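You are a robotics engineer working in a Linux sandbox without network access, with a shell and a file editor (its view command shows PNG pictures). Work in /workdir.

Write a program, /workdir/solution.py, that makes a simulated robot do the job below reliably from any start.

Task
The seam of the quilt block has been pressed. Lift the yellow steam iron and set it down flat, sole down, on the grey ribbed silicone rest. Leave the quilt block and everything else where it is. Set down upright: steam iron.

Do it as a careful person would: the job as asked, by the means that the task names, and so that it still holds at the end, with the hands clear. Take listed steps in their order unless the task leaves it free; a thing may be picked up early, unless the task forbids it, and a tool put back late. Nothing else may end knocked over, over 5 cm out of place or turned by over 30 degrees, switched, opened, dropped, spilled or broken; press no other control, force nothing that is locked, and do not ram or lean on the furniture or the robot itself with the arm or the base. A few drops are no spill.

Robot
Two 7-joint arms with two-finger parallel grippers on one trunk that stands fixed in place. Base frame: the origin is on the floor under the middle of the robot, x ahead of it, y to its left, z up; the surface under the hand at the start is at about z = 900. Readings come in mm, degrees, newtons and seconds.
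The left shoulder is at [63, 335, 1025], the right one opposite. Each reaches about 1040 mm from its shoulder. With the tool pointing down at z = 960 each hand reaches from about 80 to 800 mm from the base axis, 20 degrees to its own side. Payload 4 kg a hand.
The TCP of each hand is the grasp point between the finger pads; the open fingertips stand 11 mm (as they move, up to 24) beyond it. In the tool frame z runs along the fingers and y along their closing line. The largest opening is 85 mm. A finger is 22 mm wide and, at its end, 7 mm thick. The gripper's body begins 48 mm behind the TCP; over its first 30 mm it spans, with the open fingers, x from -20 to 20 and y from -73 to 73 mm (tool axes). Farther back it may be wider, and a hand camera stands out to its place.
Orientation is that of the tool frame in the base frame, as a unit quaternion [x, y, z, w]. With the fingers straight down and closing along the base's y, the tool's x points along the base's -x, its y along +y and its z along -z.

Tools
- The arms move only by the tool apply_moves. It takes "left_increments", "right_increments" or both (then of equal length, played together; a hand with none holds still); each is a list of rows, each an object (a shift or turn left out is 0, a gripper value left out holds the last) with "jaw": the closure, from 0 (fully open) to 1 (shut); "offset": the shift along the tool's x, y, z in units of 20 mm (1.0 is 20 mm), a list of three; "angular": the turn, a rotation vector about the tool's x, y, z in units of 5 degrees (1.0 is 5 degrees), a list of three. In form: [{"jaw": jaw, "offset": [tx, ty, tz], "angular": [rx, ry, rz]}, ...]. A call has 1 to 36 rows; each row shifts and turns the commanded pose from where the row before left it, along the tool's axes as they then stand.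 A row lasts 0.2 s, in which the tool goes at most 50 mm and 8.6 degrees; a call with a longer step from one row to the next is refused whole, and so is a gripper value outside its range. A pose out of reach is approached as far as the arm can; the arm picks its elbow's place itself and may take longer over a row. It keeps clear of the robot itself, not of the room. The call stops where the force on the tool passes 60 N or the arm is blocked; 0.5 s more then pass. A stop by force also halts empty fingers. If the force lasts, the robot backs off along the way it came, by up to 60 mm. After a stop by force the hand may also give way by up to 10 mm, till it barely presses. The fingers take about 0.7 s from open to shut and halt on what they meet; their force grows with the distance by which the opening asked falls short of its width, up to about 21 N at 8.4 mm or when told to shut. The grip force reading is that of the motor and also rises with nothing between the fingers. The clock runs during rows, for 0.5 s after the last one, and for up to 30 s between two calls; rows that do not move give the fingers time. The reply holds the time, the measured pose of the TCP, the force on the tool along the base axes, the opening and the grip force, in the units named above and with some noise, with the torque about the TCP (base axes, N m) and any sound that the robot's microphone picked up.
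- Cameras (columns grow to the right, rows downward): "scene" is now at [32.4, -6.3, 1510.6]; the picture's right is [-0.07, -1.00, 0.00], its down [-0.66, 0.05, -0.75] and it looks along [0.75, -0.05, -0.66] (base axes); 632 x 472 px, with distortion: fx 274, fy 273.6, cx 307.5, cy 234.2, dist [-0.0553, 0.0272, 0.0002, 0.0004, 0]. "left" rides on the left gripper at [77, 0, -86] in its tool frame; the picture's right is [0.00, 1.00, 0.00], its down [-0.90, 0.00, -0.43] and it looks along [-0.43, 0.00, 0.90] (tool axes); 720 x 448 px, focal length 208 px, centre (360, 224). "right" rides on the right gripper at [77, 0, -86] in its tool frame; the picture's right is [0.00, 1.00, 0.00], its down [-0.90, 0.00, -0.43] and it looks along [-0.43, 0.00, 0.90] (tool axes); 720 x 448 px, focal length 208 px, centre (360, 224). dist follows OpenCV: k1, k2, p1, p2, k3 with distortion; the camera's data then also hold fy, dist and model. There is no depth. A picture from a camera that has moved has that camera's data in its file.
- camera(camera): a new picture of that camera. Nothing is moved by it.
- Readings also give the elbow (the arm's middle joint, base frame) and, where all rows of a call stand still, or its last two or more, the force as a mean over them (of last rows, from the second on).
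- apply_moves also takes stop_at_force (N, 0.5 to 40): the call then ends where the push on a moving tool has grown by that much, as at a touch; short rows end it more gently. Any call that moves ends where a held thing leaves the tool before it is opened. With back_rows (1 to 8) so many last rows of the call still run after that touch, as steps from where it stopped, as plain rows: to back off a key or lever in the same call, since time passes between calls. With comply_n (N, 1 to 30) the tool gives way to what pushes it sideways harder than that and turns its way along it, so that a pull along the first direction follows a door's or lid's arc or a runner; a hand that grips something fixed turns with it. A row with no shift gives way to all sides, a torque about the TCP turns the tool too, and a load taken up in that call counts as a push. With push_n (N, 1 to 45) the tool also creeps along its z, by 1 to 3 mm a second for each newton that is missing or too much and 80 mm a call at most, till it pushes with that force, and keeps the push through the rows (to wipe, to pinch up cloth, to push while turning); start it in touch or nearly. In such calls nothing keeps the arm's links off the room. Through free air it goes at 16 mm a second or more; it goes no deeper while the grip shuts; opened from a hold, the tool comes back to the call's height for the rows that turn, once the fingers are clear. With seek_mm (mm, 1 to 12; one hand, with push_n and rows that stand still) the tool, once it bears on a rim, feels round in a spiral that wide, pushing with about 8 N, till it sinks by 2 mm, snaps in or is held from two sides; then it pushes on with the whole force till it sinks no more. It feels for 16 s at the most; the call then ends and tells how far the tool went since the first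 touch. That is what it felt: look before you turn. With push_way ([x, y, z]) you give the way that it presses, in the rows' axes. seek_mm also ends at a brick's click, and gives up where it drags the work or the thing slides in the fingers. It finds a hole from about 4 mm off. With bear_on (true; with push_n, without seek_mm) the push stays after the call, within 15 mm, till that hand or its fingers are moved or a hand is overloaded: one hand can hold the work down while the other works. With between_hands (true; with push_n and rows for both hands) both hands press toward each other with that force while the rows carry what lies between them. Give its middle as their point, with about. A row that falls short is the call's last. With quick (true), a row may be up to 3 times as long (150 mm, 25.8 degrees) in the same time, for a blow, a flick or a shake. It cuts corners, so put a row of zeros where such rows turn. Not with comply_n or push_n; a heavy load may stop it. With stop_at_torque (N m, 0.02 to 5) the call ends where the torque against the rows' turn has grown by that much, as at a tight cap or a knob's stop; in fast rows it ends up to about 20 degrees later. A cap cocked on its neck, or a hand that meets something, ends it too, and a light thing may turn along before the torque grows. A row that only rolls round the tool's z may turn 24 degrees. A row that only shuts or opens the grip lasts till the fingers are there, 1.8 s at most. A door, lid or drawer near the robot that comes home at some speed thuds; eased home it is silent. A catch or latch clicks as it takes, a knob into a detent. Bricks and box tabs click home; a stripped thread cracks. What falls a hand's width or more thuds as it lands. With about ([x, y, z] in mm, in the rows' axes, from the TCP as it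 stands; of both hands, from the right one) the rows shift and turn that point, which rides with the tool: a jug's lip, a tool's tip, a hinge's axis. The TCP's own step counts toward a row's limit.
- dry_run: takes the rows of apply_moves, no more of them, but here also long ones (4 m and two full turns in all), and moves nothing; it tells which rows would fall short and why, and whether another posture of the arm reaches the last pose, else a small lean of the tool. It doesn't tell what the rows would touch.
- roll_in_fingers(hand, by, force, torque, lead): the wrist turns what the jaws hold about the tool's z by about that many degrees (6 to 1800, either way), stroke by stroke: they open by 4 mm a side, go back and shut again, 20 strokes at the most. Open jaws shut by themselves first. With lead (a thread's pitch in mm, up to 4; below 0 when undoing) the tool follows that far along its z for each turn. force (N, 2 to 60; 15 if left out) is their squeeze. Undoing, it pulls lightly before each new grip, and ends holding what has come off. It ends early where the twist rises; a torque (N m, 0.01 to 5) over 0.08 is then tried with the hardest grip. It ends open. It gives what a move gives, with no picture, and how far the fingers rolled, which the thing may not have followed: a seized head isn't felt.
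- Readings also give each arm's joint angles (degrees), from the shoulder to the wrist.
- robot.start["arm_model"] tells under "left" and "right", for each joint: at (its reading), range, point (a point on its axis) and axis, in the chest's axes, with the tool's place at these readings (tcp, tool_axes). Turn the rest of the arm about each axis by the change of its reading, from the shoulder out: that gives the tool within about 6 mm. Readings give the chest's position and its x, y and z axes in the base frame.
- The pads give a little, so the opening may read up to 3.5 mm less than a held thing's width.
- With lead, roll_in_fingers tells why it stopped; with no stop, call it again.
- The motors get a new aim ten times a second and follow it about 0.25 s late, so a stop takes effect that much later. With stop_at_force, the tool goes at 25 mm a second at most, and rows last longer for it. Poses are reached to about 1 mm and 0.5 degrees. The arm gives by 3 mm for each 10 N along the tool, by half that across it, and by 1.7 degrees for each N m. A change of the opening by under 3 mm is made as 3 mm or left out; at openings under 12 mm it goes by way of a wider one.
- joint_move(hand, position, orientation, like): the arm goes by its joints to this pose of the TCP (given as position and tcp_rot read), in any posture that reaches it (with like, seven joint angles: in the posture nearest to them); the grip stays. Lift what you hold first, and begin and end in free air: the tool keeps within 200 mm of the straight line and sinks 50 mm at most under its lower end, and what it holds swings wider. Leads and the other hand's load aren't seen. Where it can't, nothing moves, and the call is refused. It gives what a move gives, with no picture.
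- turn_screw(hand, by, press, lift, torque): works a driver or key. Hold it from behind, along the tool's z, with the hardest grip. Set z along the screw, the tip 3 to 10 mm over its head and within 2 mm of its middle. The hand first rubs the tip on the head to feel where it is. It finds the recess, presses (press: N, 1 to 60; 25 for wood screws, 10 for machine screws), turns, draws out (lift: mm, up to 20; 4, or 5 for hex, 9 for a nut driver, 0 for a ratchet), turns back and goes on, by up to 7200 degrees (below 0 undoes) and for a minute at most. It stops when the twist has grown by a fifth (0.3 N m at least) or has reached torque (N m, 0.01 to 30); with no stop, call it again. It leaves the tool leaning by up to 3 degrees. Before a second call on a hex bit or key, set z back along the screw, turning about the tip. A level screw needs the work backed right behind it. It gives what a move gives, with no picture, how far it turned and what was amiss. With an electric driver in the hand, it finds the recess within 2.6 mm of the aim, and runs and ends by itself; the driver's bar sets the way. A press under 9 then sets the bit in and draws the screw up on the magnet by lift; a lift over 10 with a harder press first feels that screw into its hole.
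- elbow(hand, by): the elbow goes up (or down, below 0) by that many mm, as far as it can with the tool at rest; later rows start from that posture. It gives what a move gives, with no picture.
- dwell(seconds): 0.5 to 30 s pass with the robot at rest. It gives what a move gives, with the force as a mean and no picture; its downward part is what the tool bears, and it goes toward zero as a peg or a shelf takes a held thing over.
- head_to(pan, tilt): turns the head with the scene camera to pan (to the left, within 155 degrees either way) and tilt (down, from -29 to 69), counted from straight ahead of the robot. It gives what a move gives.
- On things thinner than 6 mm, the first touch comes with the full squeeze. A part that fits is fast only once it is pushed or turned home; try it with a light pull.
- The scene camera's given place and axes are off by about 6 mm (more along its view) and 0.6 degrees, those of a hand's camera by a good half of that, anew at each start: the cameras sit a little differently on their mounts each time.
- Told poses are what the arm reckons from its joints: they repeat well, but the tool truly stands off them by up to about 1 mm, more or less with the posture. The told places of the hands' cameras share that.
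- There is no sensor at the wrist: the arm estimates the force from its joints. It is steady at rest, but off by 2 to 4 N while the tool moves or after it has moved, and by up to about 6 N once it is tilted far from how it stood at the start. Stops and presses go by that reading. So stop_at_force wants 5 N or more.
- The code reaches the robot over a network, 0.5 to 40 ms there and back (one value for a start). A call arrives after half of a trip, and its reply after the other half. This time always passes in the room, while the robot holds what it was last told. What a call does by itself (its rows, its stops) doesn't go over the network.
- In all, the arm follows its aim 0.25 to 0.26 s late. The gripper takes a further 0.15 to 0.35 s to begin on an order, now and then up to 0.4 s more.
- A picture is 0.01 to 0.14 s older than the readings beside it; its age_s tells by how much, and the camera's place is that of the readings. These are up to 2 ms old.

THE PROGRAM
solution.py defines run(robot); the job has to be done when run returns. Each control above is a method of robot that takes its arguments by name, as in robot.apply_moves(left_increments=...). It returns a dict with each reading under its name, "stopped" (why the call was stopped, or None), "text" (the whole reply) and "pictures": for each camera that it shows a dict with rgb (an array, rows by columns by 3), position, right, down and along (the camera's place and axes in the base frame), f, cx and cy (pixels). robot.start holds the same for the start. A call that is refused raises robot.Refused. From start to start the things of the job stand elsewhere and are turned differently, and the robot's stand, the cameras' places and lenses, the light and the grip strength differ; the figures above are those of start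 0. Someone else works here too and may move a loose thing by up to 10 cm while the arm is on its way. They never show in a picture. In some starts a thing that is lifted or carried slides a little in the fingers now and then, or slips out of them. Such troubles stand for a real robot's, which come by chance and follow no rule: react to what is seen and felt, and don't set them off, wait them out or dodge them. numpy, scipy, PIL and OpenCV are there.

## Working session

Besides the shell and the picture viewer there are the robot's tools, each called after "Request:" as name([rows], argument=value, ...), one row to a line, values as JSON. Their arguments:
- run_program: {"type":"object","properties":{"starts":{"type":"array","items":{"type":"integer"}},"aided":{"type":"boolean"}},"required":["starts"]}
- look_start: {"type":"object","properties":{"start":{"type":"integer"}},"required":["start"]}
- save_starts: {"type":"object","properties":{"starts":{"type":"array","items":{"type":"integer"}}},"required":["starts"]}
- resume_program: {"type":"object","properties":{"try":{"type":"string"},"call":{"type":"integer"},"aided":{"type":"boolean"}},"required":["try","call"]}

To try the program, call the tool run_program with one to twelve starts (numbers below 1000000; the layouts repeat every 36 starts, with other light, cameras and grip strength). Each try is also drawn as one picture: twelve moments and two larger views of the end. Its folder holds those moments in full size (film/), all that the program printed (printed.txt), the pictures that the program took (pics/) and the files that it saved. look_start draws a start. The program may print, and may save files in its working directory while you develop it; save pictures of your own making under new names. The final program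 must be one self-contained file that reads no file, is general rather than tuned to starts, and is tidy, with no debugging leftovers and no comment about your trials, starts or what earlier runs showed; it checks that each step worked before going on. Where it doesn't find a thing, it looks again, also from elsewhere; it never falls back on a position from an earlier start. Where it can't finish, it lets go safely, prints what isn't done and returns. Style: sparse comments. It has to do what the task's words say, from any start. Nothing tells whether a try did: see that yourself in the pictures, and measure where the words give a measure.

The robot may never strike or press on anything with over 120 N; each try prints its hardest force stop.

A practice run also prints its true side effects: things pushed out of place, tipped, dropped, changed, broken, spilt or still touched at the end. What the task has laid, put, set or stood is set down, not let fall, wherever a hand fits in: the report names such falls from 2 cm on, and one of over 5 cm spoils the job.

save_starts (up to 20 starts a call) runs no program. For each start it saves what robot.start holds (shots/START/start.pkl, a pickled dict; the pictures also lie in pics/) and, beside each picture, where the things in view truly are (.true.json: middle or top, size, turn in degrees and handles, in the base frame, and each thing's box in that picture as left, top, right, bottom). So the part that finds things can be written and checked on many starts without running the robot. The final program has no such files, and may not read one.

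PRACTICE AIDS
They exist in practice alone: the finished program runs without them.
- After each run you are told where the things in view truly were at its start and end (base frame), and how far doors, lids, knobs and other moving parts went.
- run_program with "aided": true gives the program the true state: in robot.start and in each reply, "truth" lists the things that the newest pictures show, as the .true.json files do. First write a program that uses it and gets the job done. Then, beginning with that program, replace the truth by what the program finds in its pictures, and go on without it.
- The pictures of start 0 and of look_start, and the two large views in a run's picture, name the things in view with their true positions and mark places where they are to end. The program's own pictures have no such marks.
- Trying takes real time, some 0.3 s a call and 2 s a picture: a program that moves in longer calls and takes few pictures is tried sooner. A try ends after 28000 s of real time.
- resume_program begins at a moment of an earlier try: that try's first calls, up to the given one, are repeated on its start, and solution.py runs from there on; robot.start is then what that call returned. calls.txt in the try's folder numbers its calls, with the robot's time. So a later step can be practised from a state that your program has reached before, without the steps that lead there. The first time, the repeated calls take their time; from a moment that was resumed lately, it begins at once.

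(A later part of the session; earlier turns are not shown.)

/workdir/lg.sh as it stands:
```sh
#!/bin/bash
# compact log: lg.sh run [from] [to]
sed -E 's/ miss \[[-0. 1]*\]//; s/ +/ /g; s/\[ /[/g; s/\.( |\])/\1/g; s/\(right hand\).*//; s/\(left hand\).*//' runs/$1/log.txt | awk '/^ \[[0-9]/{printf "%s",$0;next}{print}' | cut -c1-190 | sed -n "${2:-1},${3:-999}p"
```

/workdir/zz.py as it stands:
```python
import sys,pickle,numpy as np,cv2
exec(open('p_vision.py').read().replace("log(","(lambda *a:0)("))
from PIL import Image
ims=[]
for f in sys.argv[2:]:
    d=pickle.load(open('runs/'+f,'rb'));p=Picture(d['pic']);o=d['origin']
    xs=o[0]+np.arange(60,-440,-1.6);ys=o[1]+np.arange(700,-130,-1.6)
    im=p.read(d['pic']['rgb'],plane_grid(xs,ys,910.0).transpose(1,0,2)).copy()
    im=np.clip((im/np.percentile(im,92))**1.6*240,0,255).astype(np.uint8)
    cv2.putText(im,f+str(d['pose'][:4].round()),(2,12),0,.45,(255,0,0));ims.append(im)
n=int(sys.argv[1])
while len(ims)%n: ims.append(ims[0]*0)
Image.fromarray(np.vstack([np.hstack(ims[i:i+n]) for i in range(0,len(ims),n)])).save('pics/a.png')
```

View /workdir/runs/034_start143/film.png

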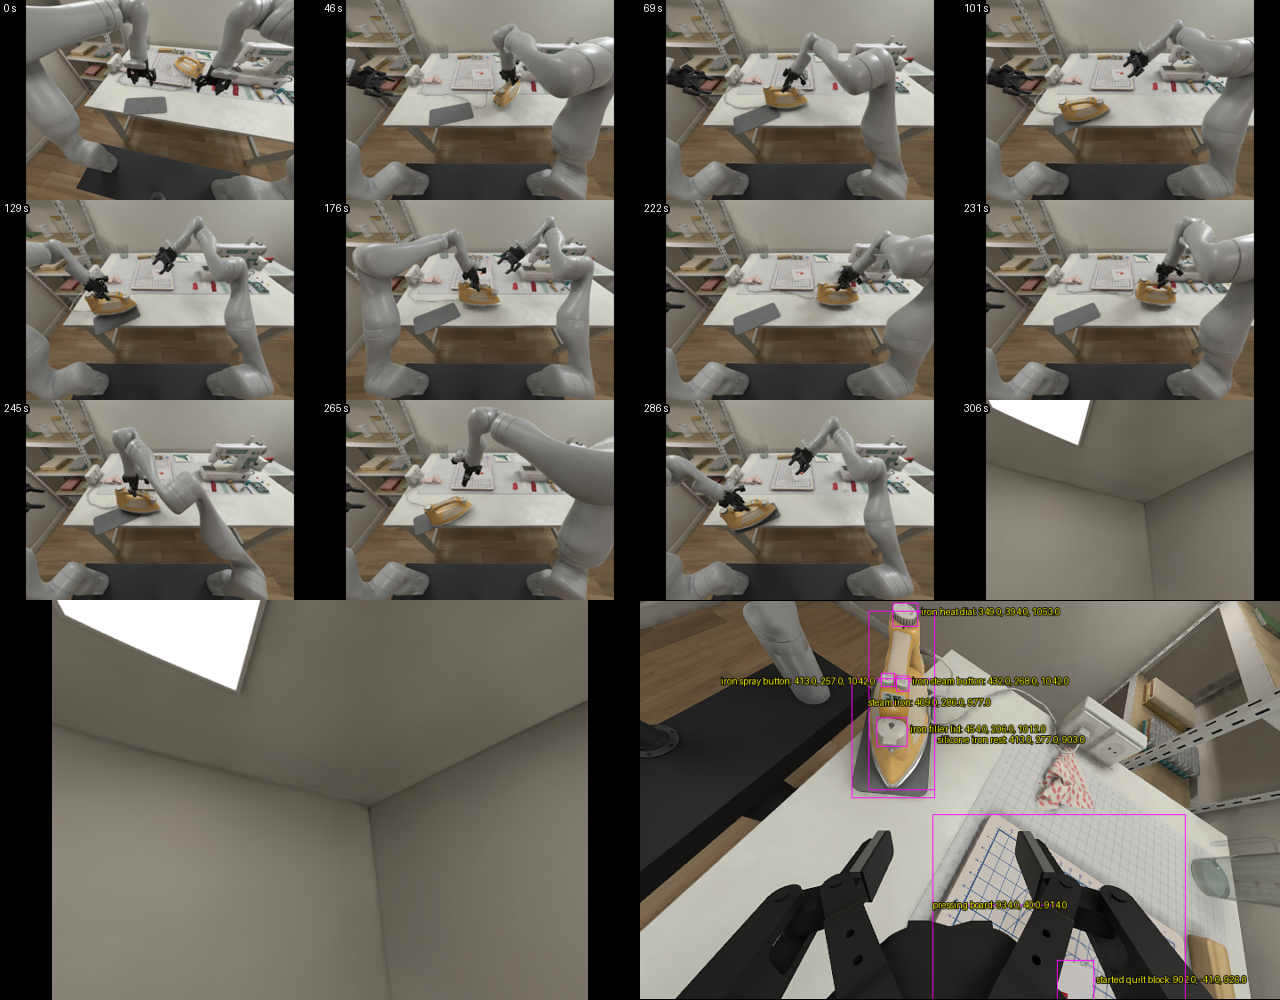

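```bash
cd /workdir; python3 - <<'EOF'
import pickle,glob
for f in sorted(glob.glob('runs/034_start143/film_*.pk'))[:9]:
    d=pickle.load(open(f,'rb'));t=d['t']
    g=lambda n,k: t[n][k] if n in t else None
    print(f[-10:],d['pose'].round(),g('silicone iron rest','centre'),g('silicone iron rest','yaw'),'iron',g('steam iron','centre'),g('steam iron','tilt'),g('steam iron','foot_top_z'))
EOF
./lg.sh 034_start143 | grep -v FILM | awk '/level/{p=1} p{print} /SET/{exit}' | cut -c1-170; ./lg.sh 034_start143 | grep -m2 held | cut -c1-170; python3 zz.py 3 034_start143/film_04.pk 034_start143/film_05.pk 034_start143/film_06.pk >/dev/null; sed -i 's/np.arange(60,-440,-1.6)/np.arange(-160,-600,-1.6)/' zz.py;  python3 zz.py 3 034_start143/film_03.pk 034_start143/film_04.pk 034_start143/film_05.pk
```

```text
film_01.pk [ 546. -224. 1086.  -56.   16.    4.] [441.0, 184.0, 903.0] 15.0 iron [565.0, -244.0, 1028.0] 12 [925.0, 1131.0]
film_02.pk [ 502. -152. 1064.  -82.  -31.    5.] [441.0, 186.0, 903.0] 15.0 iron [504.0, -163.0, 996.0] 2 [922.0, 1069.0]
film_03.pk [ 515.  -35. 1065.  -87.  -31.    5.] [426.0, 248.0, 903.0] 23.0 iron [517.0, -46.0, 996.0] 2 [922.0, 1070.0]
film_04.pk [ 530.   83. 1065.  -92.  -31.    4.] [413.0, 277.0, 903.0] 29.0 iron [531.0, 73.0, 996.0] 3 [922.0, 1070.0]
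film_05.pk [ 529.  190. 1066.  -96.  -31.    5.] [413.0, 277.0, 903.0] 29.0 iron [528.0, 179.0, 997.0] 2 [923.0, 1071.0]
film_06.pk [ 462.  216. 1062.  -81.  -31.    4.] [413.0, 277.0, 903.0] 29.0 iron [465.0, 207.0, 992.0] 3 [916.0, 1068.0]
film_07.pk [ 549.  -21. 1044.  -98.  -27.    0.] [413.0, 277.0, 903.0] 29.0 iron [546.0, -43.0, 993.0] 3 [913.0, 1072.0]
film_08.pk [ 547. -107. 1060.  -98.  -27.    0.] [413.0, 277.0, 903.0] 29.0 iron [544.0, -129.0, 1008.0] 4 [926.0, 1091.0]
film_09.pk [ 548. -222. 1060.  -98.  -27.    0.] [413.0, 277.0, 903.0] 29.0 iron [544.0, -245.0, 1008.0] 5 [925.0, 1091.0]
 level -27.0 -18.1
 move right 56.4 [490 -242 1085 -78 -39 0] F [0.2, 0.4, -12.8] w 34.1 q [8 27 33] 
 [9 scene] [10 right] held True (array([488., -234., 1072., -78., -8., -5]), array([6., 1., 13])) ironerr [1.2 -0.8 0.8 -0.4 0.3 1.4] tilt 10
 level -27.0 4.2
 aim [434 211 1045 -76 -31 5] short 0.0
 move left 57.8 [455 480 1149 -75 45 -15] F [-0.4, 1.3, -3.1] w 85.2 q [-50 20 1] 
 move right 77.9 [434 211 1061 -76 -31 5] F [1.6, 3.0, -9.5] w 33.5 q [54 41 29] 
 [11 scene] [12 right] held True (array([431., 218., 1044., -77., -5., -5]), array([6., 3., 17])) ironerr [1.5 0.1 -0.2 -1.2 -0.2 1 ] tilt 8
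SET [434 211 1061 -76 -31 5] 33.5
 [5 scene] [6 right] held True (array([490., -239., 1071., -77., 9., -5]), array([5., 1., 13])) ironerr [-0.5 -0.9 -2.3 0.8 -0.2 1.8] tilt 11
 [9 scene] [10 right] held True (array([488., -234., 1072., -78., -8., -5]), array([6., 1., 13])) ironerr [1.2 -0.8 0.8 -0.4 0.3 1.4] tilt 10
```

View /workdir/pics/a.png

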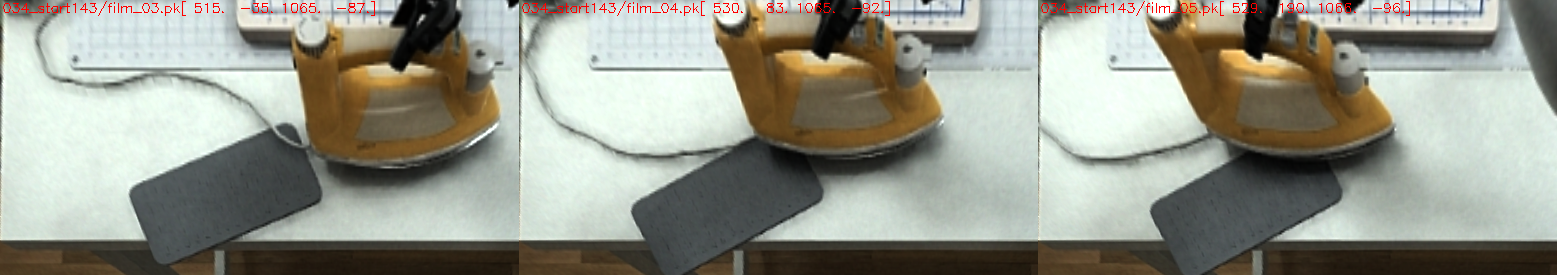

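```bash
cd /workdir; cat build.sh; ls; wc -l p_*.py; cat p_job.py
```

```text
#!/bin/bash
cd /workdir
if [ "$1" = dev ]; then cat p_vision.py p_hand.py p_job.py p_dev.py > solution.py
else cat p_vision.py p_hand.py p_job.py | grep -v '#DEBUG' > solution.py; fi
python -m py_compile solution.py && wc -l solution.py
__pycache__
afterswing.py
ba.py
body.py
body_scan.py
build.sh
cordfilm.py
cordtab.py
crop.py
data.py
ends.py
ends2.py
kin.py
learn.py
lg.sh
lib.py
m1.py
m2.py
m3.py
m4.py
mock.py
mont.py
mot.py
mount.npy
moved.py
opt.py
opt2.py
p_dev.py
p_exp.py
p_exp2.py
p_fault.py
p_fault2.py
p_film.py
p_hand.py
p_hand_v3.py
p_job.py
p_job_v1.py
p_job_v2.py
p_job_v3.py
p_job_v4.py
p_job_v5.py
p_job_v6.py
p_job_v7.py
p_vision.py
p_vision_v1.py
parts.pkl
parts_new.pkl
pics
rect.py
rectb.py
runs
sheet.py
shots
showpk.py
sm.sh
solution.py
solution_029.py
start0
t1.py
t10.py
t2.py
t3.py
t4.py
t5.py
t6.py
t7.py
t8.py
t9.py
tab.py
tab2.py
torque.py
vis.py
xfilm.py
zz.py
    41 p_dev.py
    21 p_exp.py
    34 p_exp2.py
    20 p_fault.py
    23 p_fault2.py
    16 p_film.py
   180 p_hand.py
   144 p_hand_v3.py
   365 p_job.py
   254 p_job_v1.py
   289 p_job_v2.py
   291 p_job_v3.py
   323 p_job_v4.py
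   336 p_job_v5.py
   338 p_job_v6.py
   350 p_job_v7.py
   312 p_vision.py
   254 p_vision_v1.py
  3591 total


# The iron travels along a lane just in front of the pressing board, and crosses to the rest from there.
# Its cord then trails behind the rest instead of curling under the sole.
LANE_BACK, LANE_YAW = 288, -98
ENTRY_BACK, ENTRY_YAW = 390, -78
LANE_Z, SWING_Z = TABLE_Z + 160, TABLE_Z + 185
HOVER, MOST_SLIDE = 15, 14
# The pitch and roll that the painted model gives for an iron that stands flat.
FLAT_LOOK = np.array([0.2, 0.35])


class Trouble(Exception):
    """The job can't go on."""


class Interrupted(Exception):
    """The iron has to be put down and gripped anew."""


def place_on(rest):
    """The pose of the iron when it stands on the rest, with its cord away from the robot."""
    turn = turn_of(np.r_[0, 0, 0, rest[2], 0, 0])
    return np.r_[np.r_[rest[:2], REST_Z] + turn @ (GRIP - MIDDLE), rest[2], 0, 0]


def first_found(results):
    return next((result for result in results if result is not None), None)


def align(pictures, iron):
    """Set each camera right by where it sees the iron, so that the rest is measured against that."""
    for picture in pictures:
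        seen = track_iron(picture, iron)
        log('   align', None if seen is None else (seen - iron).round(1)) #DEBUG
        if seen is not None and np.linalg.norm((seen - iron)[:3]) < 35:
            picture.eye, picture.error = picture.eye + (iron - seen)[:3], (5.0, 1.5)
    return pictures


class Job:
    def __init__(self, robot):
        self.robot = robot
        readings = dict(robot.start)
        self.left, self.right = Hand(robot, readings, 'left'), Hand(robot, readings, 'right')
        self.rest = self.origin = None
        self.crossed = self.cord_drawn = False
        self.snags = 0

    @property
    def lane(self):
        """The lane's x: just beyond the rest, and clear of the board that the iron stood on."""
        return np.clip(self.rest[0] + 105, self.origin[0] - LANE_BACK - 45, self.origin[0] - LANE_BACK)

    def in_lane(self, hand, y, z):
        """The hand's place and yaw there. A long lane begins nearer, so that the slack cord bows toward the robot."""
        long = 0 if self.snags else np.interp(self.rest[1] - self.origin[1], [170, 270], [0, 1])
        share = long * np.interp(y, [self.origin[1] - 135, self.rest[1]], [1, 0])
        x = self.lane + share * (self.origin[0] - ENTRY_BACK - self.lane)
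        y = max(y, self.origin[1] - 160 + 25 * long)
        return hand.leaning([x, y, z], LANE_YAW + share * (ENTRY_YAW - LANE_YAW), 0)[:4]

    def picture(self):
        return Picture(self.robot.camera(camera='scene')['pictures']['scene'])

    def other(self, hand):
        return self.left if hand is self.right else self.right

    def stand_by(self, hand, clear_of=None):
        """Keep the hand off its own end of the rest, with its camera on it."""
        x, y, yaw = (350, -130 * hand.sign, -90) if self.rest is None else self.rest
        centre, outward = np.array([x, y, CLEAR_Z]), hand.sign * heading(yaw)
        distance = 280 if clear_of is None else max(280, (clear_of[:3] - centre) @ outward + 240)
        position = centre + distance * outward + 90 * heading(yaw + 90)
        return hand.travel(np.r_[position, yaw + 90 + 90 * hand.sign, 45, 15 * hand.sign])

    def views(self, hands):
        """Pictures of the table, from more and more places."""
        for pan, tilt in ((0, 48), (-25, 42), (25, 42), (0, 60)):
            self.robot.head_to(pan=pan, tilt=tilt)
            yield self.picture()
        self.robot.head_to(pan=0, tilt=48)
        for hand in hands:
            yield hand.picture()

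    def look_for(self, name, finder, hands):
        for picture in self.views(hands):
            found = finder(picture)
            if found is not None:
                log('found', name, found.round(0), err(*((found, None) if name == 'iron' else (None, found)))) #DEBUG
                return found
        raise Trouble(f'the {name} is nowhere to be seen')

    def look_for_rest(self, hands):
        self.rest = self.look_for('rest', lambda picture: find_rest([picture], (450, 50), 450), hands)

    def follow_rest(self, pictures):
        """Find the rest again, where it was or near that; False if it doesn't show well enough."""
        rest = track_rest(pictures, self.rest)
        if rest is None:
            rest = find_rest(pictures, self.rest, 140)
        log('  rest', None if rest is None else rest.round(0), err(None, rest)) #DEBUG
        if rest is not None:
            self.rest = rest
        return rest is not None

    def is_placed(self, iron):
        """Whether the iron stands flat and squarely on the rest."""
        if np.linalg.norm((iron - place_on(self.rest))[:2]) > 45:
            return False
        pictures = [self.picture(), self.left.picture(), self.right.picture()]
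        seen = [pose for pose in (track_iron(picture, iron) for picture in pictures) if pose is not None]
        log('  views', [err(p, None) for p in seen]) #DEBUG
        iron = np.mean(seen or [iron], 0)
        iron[2] = REST_Z + GRIP[2]
        if not self.follow_rest(align(pictures, iron)):
            return False
        miss = iron - place_on(self.rest)
        along, across, _ = turn_of(iron).T @ miss[:3]
        log('check', round(along, 1), round(across, 1), miss[3:].round(1)) #DEBUG
        square = abs(along) < 15 and abs(across) < 10 and abs(wrap(miss[3])) < 4
        if square and np.hypot(*(miss[4:] - FLAT_LOOK)) > 1.2:
            self.snags, self.cord_drawn = self.snags + 1, False
            if self.snags > 2:
                raise Trouble('it does not look quite flat, as if it stood on its cord')
            return False
        return square

    def landing(self, hand, goal):
        """The hand pose, leaning anew or falling short along the rest if the arm can't bear it there."""
        for short in range(0, 600, 5):
            position = goal[:3] + short * hand.sign * heading(goal[3])
            position[0] = min(position[0], max(goal[0], self.lane))
            pose = hand.leaning(position, goal[3], goal[5])
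            for pose in [np.r_[pose[:4], goal[4:]]] * (short == 0) + [pose]:
                if hand.bears(pose) and hand.reaches(pose) and hand.reaches(shifted(pose, 30 * UP)):
                    return pose
        return hand.leaning([self.lane - 60, hand.shoulder[1], goal[2]], LANE_YAW, 0)

    def plan_grasp(self, iron, hands):
        """The hand and grasp with which the iron gets nearest to its place."""
        goal, plans = place_on(self.rest), []
        for hand in hands:
            for roll in range(-36, 38, 2):
                lean = np.r_[0, 0, 0, 0, hand.leaning(iron[:3], iron[3], roll)[4:]]
                grasp = pose_from(point_of(iron, GRIP - 4 * UP), turn_of(iron) @ turn_of(lean), hand.bearing(iron))
                if not hand.reaches(grasp) or abs(grasp[3] - hand.bearing(grasp)) > 160:
                    continue
                if hand is self.left and not (hand.bears(grasp) and iron[1] > -60 and iron[3] < -20):
                    continue
                landing = self.landing(hand, np.r_[goal[:4], lean[4], 0])
                cost = np.linalg.norm((landing - goal)[:3]) + 8 * abs(landing[3] - goal[3]) + abs(roll)
                cost += hand.strain(grasp)[2] + 40 * (not hand.reaches(backed_off(grasp, 40)))
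                plans.append((cost, hand, grasp))
        if not plans or np.hypot(*iron[4:]) > 35:
            raise Trouble("the iron's handle is out of reach")
        return min(plans, key=lambda plan: plan[0])[1:]

    def sight(self, hand, iron, tolerance):
        """The iron's pose from close by, or None if it is no longer where it was."""
        for camera in (hand, self):
            seen = track_iron(camera.picture(), iron)
            log('  sight', camera is hand, None if seen is None else seen.round(0), err(seen, None)) #DEBUG
            if seen is not None:
                return seen if np.linalg.norm((seen - iron)[:2]) < tolerance else None
        return None

    def pick(self, iron):
        """Grip the handle; returns the hand that holds it, or None."""
        right_only = not self.cord_drawn and self.right.bears(self.right.leaning(iron[:3], iron[3], 0))
        hand, grasp = self.plan_grasp(iron, (self.right,) if right_only else (self.left, self.right))
        if not (self.stand_by(self.other(hand), iron) and hand.approach(backed_off(grasp, 100))):
            return None
        iron = self.sight(hand, iron, 45)
        if iron is None:
            return None
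        if np.linalg.norm((iron - self.origin)[:2]) < 40:
            self.origin = iron
        _, grasp = self.plan_grasp(iron, (hand,))
        log('PICK', hand.side, grasp.round(0)) #DEBUG
        if (hand.move([backed_off(grasp, 60)], step=15)
                and hand.move([grasp], step=10, exact=True, stop_at_force=15)
                and self.sight(hand, iron, 14) is not None and hand.grip()):
            return hand
        hand.release()
        return None

    def held_iron(self, hand):
        """The iron's pose in the fingers, where it may have swung or slid."""
        pose, scene, close = hand.pose(), self.picture(), hand.picture()
        guesses = [np.r_[pose[:3] + 4 * UP, pose[3], pitch, 0] for pitch in (0, -12, 12, -24, 24)]
        # The scene camera tells the angles best, the hand's camera the place.
        afar = first_found(track_iron(scene, guess, 0.8) for guess in guesses)
        if afar is None:
            iron = first_found(track_iron(close, guess) for guess in guesses)
        else:
            guesses = [np.r_[pose[:3] + 4 * UP, afar[3:]]]
            iron = track_iron(close, guesses[0], 0.6, (10, 10, 10, 0.01, 0.01, 0.01))
        log('  held', afar is not None, None if iron is None else (iron.round(0), (turn_of(iron).T @ (pose - iron)[:3]).round(0)), err(iron, None)) #DEBUG
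        if iron is None or np.linalg.norm((iron - pose)[:3]) > 60:
            return guesses[0]
        if (pose - iron)[:3] @ turn_of(iron)[:, 2] > MOST_SLIDE:
            raise Interrupted
        closing = tool_axes(pose)[:, 1]
        return shifted(iron, closing * (closing @ (pose - iron)[:3]))

    def check_hold(self, hand):
        """Feel for the iron's weight, and look at it if that is missing."""
        if not hand.holds():
            raise Interrupted
        if hand.reading('wrist_force')[2] > -0.6 * IRON_WEIGHT:
            log('  LIGHT', hand.reading('wrist_force'), hand.pose().round(0)) #DEBUG
            self.held_iron(hand)

    def carry(self, hand, poses):
        if not hand.move(poses, step=15, turn=5, stretch=4, check=lambda: self.check_hold(hand)):
            raise Interrupted

    def lift(self, hand):
        """Take the weight, draw the iron in to where the arm can bear it, and raise it."""
        start = shifted(hand.pose(), 10 * UP)
        near = start.copy()
        while not hand.bears(near) and near[0] > 300:
            near[0] -= 5
        raised = shifted(near, [-30 * (near[0] < start[0]), 0, 12])
        if not hand.move([start, near, raised], step=8, exact=True):
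            raise Interrupted
        self.check_hold(hand)

    def swing(self, hand):
        """Turn the iron into the lane, clear of what stands beside its old place."""
        x, y, _, yaw = self.origin[:4]
        stages = [(190, 0, 0), (250, 50, 0.3), (280, 90, 0.58), (280, 140, 0.81), (x - self.lane, 160, 1)]
        pose = hand.pose()
        way = [hand.leaning([x - back, y - aside, SWING_Z], yaw + share * (LANE_YAW - yaw), pose[5] * (1 - share))
               for back, aside, share in stages]
        way = [p for p in way if p[3] < pose[3] - 15 or p[0] < pose[0] - 30]
        self.carry(hand, [np.r_[pose[:2], SWING_Z, pose[3:]]] + way)

    def draw_cord(self, hand):
        """Carry the iron away from the plug till the cord lies straight. The left hand gets only part of the way."""
        pose = hand.pose()
        end = -20 if hand is self.left else self.origin[1] - (230 if self.snags else 160)
        way = [np.r_[self.lane, y, max(pose[2], LANE_Z), LANE_YAW, pose[4:]] for y in (pose[1], end)]
        self.stand_by(self.other(hand), way[-1])
        self.carry(hand, way)
        self.crossed, self.cord_drawn = False, hand is self.right

    def back_off(self, hand):
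        """Carry the iron out to the lane to uncover the rest."""
        pose = hand.pose()
        aside = hand.within_reach(np.r_[self.in_lane(hand, pose[1], max(pose[2], LANE_Z)), pose[4:]], True)
        self.stand_by(self.other(hand), aside)
        self.carry(hand, [aside])

    def hold_at(self, hand, iron, place):
        """The hand's pose that would put the iron, as it now sits in the fingers, in that place."""
        pose, change = hand.pose(), turn_of(place) @ turn_of(iron).T
        return pose_from(place[:3] + change @ (pose - iron)[:3], change @ turn_of(pose), place[3])

    def level(self, hand, iron, lean):
        """Tip the hand till the handle has turned in the fingers to that lean; returns the iron's pose."""
        for _ in range(3):
            pose = hand.pose()
            wanting = lean - self.hold_at(hand, iron, np.r_[iron[:4], 0, 0])[4]
            log('  level', round(lean, 1), round(wanting, 1)) #DEBUG
            if abs(wanting) < 5:
                break
            # The iron tips along with the hand until its weight overcomes the pads' friction.
            lag = np.sign(wanting) * np.clip(np.sign(wanting) * iron[4], 12, 18)
            self.carry(hand, [np.r_[pose[:2], SWING_Z, pose[3], pitch, 0] for pitch in (pose[4], lean + lag)])
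            iron = self.held_iron(hand)
        return iron

    def hover(self, hand, iron):
        """The hand's pose with the iron level over the rest, or as near to it as the arm allows."""
        goal = self.hold_at(hand, iron, place_on(self.rest))
        log('  aim', goal.round(0), 'short', np.linalg.norm((self.landing(hand, goal) - goal)[:2]).round(0)) #DEBUG
        return shifted(np.r_[self.landing(hand, goal)[:4], goal[4:]], HOVER * UP)

    def cross(self, hand, iron):
        """Carry the iron, level and low, along the lane and over the rest."""
        lean = self.landing(hand, self.hold_at(hand, iron, place_on(self.rest)))[4]
        hover = self.hover(hand, self.level(hand, iron, lean))
        pose = hand.pose()
        self.stand_by(self.other(hand), pose)
        height = hover[2] + 5
        way = [np.r_[pose[:2], z, pose[3], hover[4:]] for z in (max(pose[2], height), height)]
        way += [np.r_[self.in_lane(hand, y, height), hover[4:]] for y in (pose[1], hover[1] + 20)]
        self.carry(hand, way + [hover])
        self.stand_by(self.other(hand), hover)

    def settle(self, hand, trusting=False):
        """Hold the iron squarely over the rest; False if the rest isn't seen beneath it."""
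        iron = self.held_iron(hand)
        if trusting or lies_at(align([self.picture(), self.other(hand).picture()], iron), self.rest):
            self.carry(hand, [self.hover(hand, iron)])
            return True
        return False

    def bring_over(self, hand):
        """Carry the iron over the rest, wherever that now is."""
        observer, last_seen = self.other(hand), None
        near = np.linalg.norm((hand.pose() - place_on(self.rest))[:2]) < 130
        # A small correction skips the lane, but not twice running.
        shortcut, self.crossed = near and self.crossed, False
        if shortcut:
            self.carry(hand, [self.hover(hand, self.held_iron(hand))])
            if self.settle(hand):
                return
        for _ in range(4):
            self.back_off(hand)
            iron = self.held_iron(hand)
            if not self.follow_rest(align([self.picture(), observer.picture()], iron)):
                self.look_for_rest([observer])
                self.robot.head_to(pan=0, tilt=48)
            self.cross(hand, iron)
            self.crossed = True
            if self.settle(hand, last_seen is not None and np.abs(last_seen - self.rest).max() < 12):
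                return
            last_seen = self.rest
        raise Trouble('the rest does not stay in one place')

    def deliver(self, hand):
        """Take the iron as far toward the rest as this grip allows and put it down; returns its pose if seen."""
        try:
            with suppress(Interrupted):
                self.lift(hand)
                if hand.pose()[3] > -45:
                    self.swing(hand)
                if not self.cord_drawn:
                    self.draw_cord(hand)
                if self.cord_drawn:
                    self.bring_over(hand)
                log('DELIVERED') #DEBUG
        finally:
            pose = hand.pose()
            log('SET', pose.round(0), hand.reading('grip_width')) #DEBUG
            hand.set_down()
        return self.sight(hand, np.r_[pose[:2], REST_Z + GRIP[2] + 8, pose[3], 0, 0], 80)

    def do(self):
        hands, iron = (self.left, self.right), None
        for attempts_left in range(14, -1, -1):
            if iron is None or np.linalg.norm((iron - place_on(self.rest))[:2]) < 30:
                for hand in hands:
                    self.stand_by(hand)
                if self.rest is None:
                    self.look_for_rest(hands)
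                iron = self.look_for('iron', search_iron, hands)
                if self.origin is None:
                    self.origin = iron
                if self.is_placed(iron):
                    return
            hand = self.pick(iron) if attempts_left else None
            iron = self.deliver(hand) if hand else None
        raise Trouble('the iron would not stand flat and squarely on the rest')


def run(robot):
    try:
        Job(robot).do()
        print('The iron stands flat on its rest.')
    except (Trouble, robot.Refused) as reason:
        print(f'Not done: the iron is not confirmed to stand on its rest, because {reason}.')
```

```bash
cd /workdir; ./build.sh dev; cat p_film.py >> solution.py; cat p_film.py; cat p_dev.py; cat ba.py; cat cordfilm.py; cat sm.sh; ls runs | tail -5
```

```text
898 solution.py


_ch = Job.check_hold
def _check(self, hand):
    _ch(self, hand)
    p = hand.pose()
    if p[3] < -45 and hand is self.right and np.linalg.norm((p - _check.last)[:3]) > 70:
        _check.last = p
        d = self.robot.r.camera(camera='scene')
        t = {t['name']: t for t in d.get('truth') or [] if 'centre' in t}
        _check.n += 1
        pickle.dump({'pic': d['pictures']['scene'], 'pose': p, 't': t, 'origin': self.origin}, open(f'film_{_check.n:02d}.pk', 'wb'))
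        log('  FILM', p.round(0), t.get('iron cord', {}).get('corners'))
_check.n = 0
_check.last = np.zeros(6)
Job.check_hold = _check


import pickle
np.set_printoptions(suppress=True, linewidth=200)
_T = {}; _S = []
_LOG = open('log.txt', 'w')
def log(*a):
    print(*a, file=_LOG, flush=True)
def log_move(h, miss, last):
    r = h.readings; bad = np.abs(miss).max() > 6 or r['stopped']
    if last or bad:
        why = [l for l in r['text'].split('\n') if 'reach' in l]
        log('  move', h.side, r['time'], h.pose().round(0), ('miss ' + str(miss.round(0))) * bool(bad), 'F', h.reading('wrist_force'), 'w', h.reading('grip_width'), 'q', np.round(h.reading('joint angles')[:3]), r['stopped'] or '', *why)
def _true():
    t = _T['steam iron']; c = np.array(t['centre'], float); p = np.r_[c, t['yaw'], 0, 0]
    if t['tilt'] > 0:
        d = np.array(t['handles'][0]) - c; u = heading(p[3])
        p[4] = np.degrees(np.arctan2(-d @ u, d[2])) - 30; p[5] = np.degrees(np.arcsin(d @ [-u[1], u[0], 0] / 58))
    p[:3] = c + turn_of(p) @ (GRIP - [0, 0, 71]); return p
def err(iron, rest):
    o = ''
    if iron is not None and 'steam iron' in _T:
        p = _true(); d = iron - p; d[:3] = turn_of(p).T @ d[:3]; o += f" ironerr {d.round(1)} tilt {_T['steam iron']['tilt']}"
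    if rest is not None and 'silicone iron rest' in _T:
        t = _T['silicone iron rest']; o += f" resterr {np.r_[rest[:2] - t['centre'][:2], wrap(rest[2] - t['yaw'] - 90, 180)].round(1)}"
    return o
class _Spy:
    def __init__(s, r): s.r = r; s.n = 0; _S.append(s)
    def __getattr__(s, n): return getattr(s.r, n)
    def camera(s, camera):
        r = s.r.camera(camera=camera); s.n += 1
        _T.update({t['name']: t for t in r.get('truth') or []})
        pickle.dump({'pic': r['pictures'][camera], 'truth': list(_T.values())}, open(f'{s.n:02d}_{camera}.pkl', 'wb'))
        log(f'   [{s.n} {camera}]')
        return r
_run = run
def run(robot):
    _run(_Spy(robot))
    robot.apply_moves(left_increments=[{'offset': [0, 0, -2]}] * 4)
    _S[0].camera('scene')
    robot.head_to(pan=150, tilt=-25)
import sys, glob, json, numpy as np, cv2
from PIL import Image, ImageDraw
def rectify(path, xs, ys, z=905):
    d=json.load(open(path.replace('.png','.json')))
    im=np.array(Image.open(path).convert('RGB'))
    Y,X=np.meshgrid(ys,xs)
    P=np.dstack([X,Y,np.full(X.shape,z)])-np.array(d['position'])
    dep=P@np.array(d['along']); x=P@np.array(d['right'])/dep; y=P@np.array(d['down'])/dep
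    k1,k2,p1,p2,k3=d.get('dist',[0]*5); r=x*x+y*y; g=1+k1*r+k2*r*r
    c=d['f']*(x*g+2*p1*x*y+p2*(r+2*x*x))+d['cx']-.5
    rr=d.get('fy',d['f'])*(y*g+p1*(r+2*y*y)+2*p2*x*y)+d['cy']-.5
    return cv2.remap(im,c.astype(np.float32),rr.astype(np.float32),cv2.INTER_CUBIC)
runs=sys.argv[2:]
xs=np.arange(1100,250,-2.5); ys=np.arange(650,-300,-2.5)
tiles=[]
for r in runs:
    d=glob.glob(f'runs/{sys.argv[1]}_start{r}')[0]
    sc=sorted(glob.glob(d+'/pics/*_scene.png'))
    a=rectify(sc[1],xs,ys); b=rectify(sc[-1],xs,ys)
    t=Image.fromarray(np.hstack([a,b])); ImageDraw.Draw(t).text((4,4),r,fill=(255,0,0))
    tiles.append(np.array(t))
if len(tiles)%2: tiles.append(np.zeros_like(tiles[0]))
Image.fromarray(np.vstack([np.hstack(tiles[i:i+2]) for i in range(0,len(tiles),2)])).save('pics/a.png')
import sys,pickle,glob,numpy as np,cv2
exec(open('p_vision.py').read().replace("log(","(lambda *a:0)("))
from PIL import Image
rows=[]; N=7
for run in sys.argv[1:]:
    ims=[]; fs=sorted(glob.glob(f'runs/{run}/film_*.pk'))
    fs=[fs[i] for i in np.unique(np.linspace(min(1,len(fs)-1),len(fs)-1,N-1).round().astype(int))]
    ds=[pickle.load(open(f,'rb')) for f in fs]
    e=pickle.load(open(sorted(glob.glob(f'runs/{run}/*_scene.pkl'))[-1],'rb')); ds.append({**ds[-1],'pic':e['pic']})
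    for d in ds:
        p=Picture(d['pic']); o=d['origin']
        xs=o[0]+np.arange(110,-520,-3.2);ys=o[1]+np.arange(760,40,-3.2)
        im=p.read(d['pic']['rgb'],plane_grid(xs,ys,903.0).transpose(1,0,2)).copy()
        im=np.clip((im/np.percentile(im,92))**1.6*240,0,255).astype(np.uint8)
        cv2.putText(im,f"{run[9:]} {d['pose'][0]:.0f},{d['pose'][1]:.0f},{d['pose'][2]:.0f}",(2,12),0,.4,(255,0,0));ims.append(im)
    ims=[ims[0]*0]*(N-len(ims))+ims;rows.append(np.hstack(ims))
Image.fromarray(np.vstack(rows)).save('pics/a.png')
#!/bin/bash
for d in runs/$1_start*; do echo "== $d"; ./lg.sh ${d#runs/} | grep -E "${2:-PICK|INTERR|LIGHT|UNTW|check|lies|miss}" | grep -v 'stopped in row' | sed -E 's/array//g; s/\[[0-9]+ (scene|left|right)\]//g; s/ +/ /g' | cut -c1-130; done
python moved.py $(cd runs; ls -d $1_*) | grep -v '\[\] |'
033_start143
034_start1021
034_start139
034_start143
034_start8
```

```bash
cd /workdir; cat p_hand.py
```

```text
FINGERS_DOWN = np.diag([1.0, -1, -1])
UPPER_ARM, FOREARM, WRIST_TO_TCP = 420.8, 314.4, 309.5
IRON_WEIGHT = 14.5
CLEAR_Z = TABLE_Z + 250


def tool_axes(pose):
    return turn_of(pose) @ FINGERS_DOWN


def pose_from(position, turn, near_yaw):
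    yaw, roll, pitch = Rotation.from_matrix(turn).as_euler('ZXY', degrees=True)
    return np.r_[position, near_yaw + wrap(yaw - near_yaw), -pitch, -roll]


def shifted(pose, shift):
    return np.r_[pose[:3] + shift, pose[3:]]


def backed_off(pose, distance):
    return shifted(pose, -distance * tool_axes(pose)[:, 2])


def in_steps(start, poses, step, turn):
    steps = []
    for pose in poses:
        change = pose - start
        count = int(max(np.linalg.norm(change[:3]) / step, np.abs(change[3:]).sum() / turn) + 0.999)
        steps += [start + change * (i + 1) / count for i in range(count)]
        start = pose
    return steps


class Hand:
    def __init__(self, robot, readings, side):
        self.robot, self.readings, self.side = robot, readings, side
        self.sign = 1 if side == 'right' else -1
        self.shoulder = np.add(robot.start['arm_model'][side]['point'][1], robot.start['chest position'])
        self.loaded = False
        pose = self.pose()
        self.camera_error = mount_error(Picture(robot.start['pictures'][side]), pose[:3], tool_axes(pose))

    def reading(self, name):
        return self.readings[f'{self.side}_{name}']

    def bearing(self, pose):
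        return np.degrees(np.arctan2(pose[1] - self.shoulder[1], pose[0] - self.shoulder[0]))

    def pose(self):
        """The hand's pose, its yaw counted through the wrist's range."""
        position = np.array(self.reading('position'), float)
        turn = Rotation.from_quat(self.reading('tcp_rot')).as_matrix() @ FINGERS_DOWN
        return pose_from(position, turn, self.bearing(position) + self.sign * (self.reading('joint angles')[6] + 5))

    def picture(self):
        picture = Picture(self.robot.camera(camera=self.side)['pictures'][self.side])
        picture.eye += tool_axes(self.pose()) @ self.camera_error
        return picture

    def strain(self, pose):
        """Wrist distance, wrist bend, and shoulder torque (N m) when holding the iron."""
        fingers = tool_axes(pose)[:, 2]
        wrist = pose[:3] - WRIST_TO_TCP * fingers - self.shoulder
        distance = np.linalg.norm(wrist)
        out = wrist / distance
        across = (UP - out[2] * out) / np.hypot(out[0], out[1])
        along = min((UPPER_ARM ** 2 - FOREARM ** 2 + distance ** 2) / (2 * distance), UPPER_ARM)
        elbow = along * out + np.sqrt(UPPER_ARM ** 2 - along ** 2) * across
        bend = np.degrees(np.arccos(np.clip((wrist - elbow) @ fingers / FOREARM, -1, 1)))
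        moment = 9.81 * (1.98 * elbow + 3.04 * wrist + 330 * fingers) + IRON_WEIGHT * (pose[:3] - self.shoulder)
        return distance, bend, np.hypot(moment[0], moment[1]) / 1000

    def reaches(self, pose):
        distance, bend, _ = self.strain(pose)
        return distance < 720 and bend < 112

    def bears(self, pose):
        return self.strain(pose)[2] < 34.5

    def within_reach(self, pose, loaded):
        """The pose, drawn toward the shoulder as far as the arm needs it."""
        for _ in range(100):
            if self.reaches(pose) and (not loaded or self.bears(pose)):
                break
            pose = shifted(pose, -3 * heading(self.bearing(backed_off(pose, WRIST_TO_TCP))))
        return np.r_[pose[:3], self.bearing(pose) + np.clip(pose[3] - self.bearing(pose), -162, 162), pose[4:]]

    def leaning(self, position, yaw, roll):
        """A hand pose over the handle whose fingers lean away from the shoulder."""
        bearing = self.bearing(position)
        yaw = np.clip(yaw, bearing - 158, bearing + 158)
        return np.r_[position, yaw, np.clip(45 * np.cos(np.radians(yaw - bearing)), -27, 29), roll]

    def relaxed(self, pose):
        """The pose with its fingers down, or leaning outward if it is far from the shoulder."""
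        lean = np.clip((np.linalg.norm((pose[:3] - self.shoulder)[:2]) - 480) / 5, 0, 30)
        return np.r_[pose[:4], lean * heading(pose[3] - self.bearing(pose))[:2]]

    def move(self, poses, step=35, turn=8, exact=False, stretch=30, check=None, **options):
        """Go through the poses, so many steps at a time; False if the arm was stopped or fell behind."""
        way = in_steps(self.pose(), poses, step, turn)
        if not exact:
            way = in_steps(self.pose(), [self.within_reach(p, self.loaded) for p in way], 1.3 * step, turn)
        for first in range(0, len(way), stretch):
            rows, pose = [], self.pose()
            for goal in in_steps(pose, way[first:first + stretch], 45, 8.4):
                axes = tool_axes(pose)
                spin = Rotation.from_matrix(axes.T @ tool_axes(goal)).as_rotvec(degrees=True)
                rows.append({'offset': (axes.T @ (goal - pose)[:3] / 20).tolist(), 'angular': (spin / 5).tolist()})
                pose = goal
            self.play(rows, **options)
            miss = self.pose() - pose
            log_move(self, miss, first + stretch >= len(way)) #DEBUG
            if self.readings['stopped'] or np.linalg.norm(miss[:3]) > 20 or np.abs(miss[3:]).max() > 5:
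                return False
            if check:
                check()
        return True

    def play(self, rows, **options):
        self.readings.update(self.robot.apply_moves(**{f'{self.side}_increments': rows}, **options))

    def untwist(self):
        """Bring a shoulder that has wound itself over backward into its usual posture."""
        angles = self.reading('joint angles')
        if angles[1] < -10:
            with suppress(self.robot.Refused):
                self.readings.update(self.robot.joint_move(
                    hand=self.side, position=self.reading('position'), orientation=self.reading('tcp_rot'),
                    like=[0, 30, 0, 70, 0, 95, angles[6]]))
            log('  UNTWIST', np.round(angles), np.round(self.reading('joint angles'))) #DEBUG

    def travel(self, goal):
        """Go to the goal with empty fingers, high and on the robot's side of the table."""
        goal = self.within_reach(goal, False)
        for _ in range(3):
            pose = self.pose()
            gap = np.abs(goal - pose)
            if gap.max() < 12:
                return True
            way = [goal]
            if gap[:3].max() > 90 or gap[3] > 30:
                ends = [np.r_[min(p[0], 540), p[1], max(p[2], CLEAR_Z), p[3:]] for p in (pose, goal)]
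                between = [self.relaxed(p) for p in np.linspace(*ends, 2 + int(gap[3] // 40))[1:-1]]
                way = [np.r_[pose[:2], max(pose[2], CLEAR_Z - 30), pose[3:]], ends[0], *between, ends[1], goal]
            if self.move(way):
                return True
        return False

    def approach(self, goal):
        """Travel to a pose from which to grasp, in a posture that leaves the arm free to carry."""
        gap = np.abs(goal - self.pose())
        if gap[:3].max() < 90 and gap[3] < 30 and self.reading('joint angles')[1] > -10:
            return self.travel(goal)
        if not self.travel(self.relaxed(np.r_[min(goal[0], 540), goal[1], CLEAR_Z + 20, goal[3:]])):
            return False
        self.untwist()
        return self.move([np.r_[goal[:2], max(goal[2], CLEAR_Z - 30), goal[3:]], goal])

    def grip(self):
        self.play([{'jaw': 1}, {}])
        self.loaded = True
        return self.holds()

    def holds(self):
        return self.loaded and 28 < self.reading('grip_width') < 42

    def set_down(self):
        """Lower what the fingers hold until its weight is borne, and let go."""
        if self.holds():
            pose = self.pose()
            self.move([np.r_[pose[:2], TABLE_Z + GRIP[2] - 35, pose[3:]]], step=3, exact=True, stop_at_force=14)
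        self.release()

    def release(self):
        self.play([{'jaw': 0}, {}])
        self.loaded = False
        self.move([backed_off(self.pose(), 80)], step=15)
```

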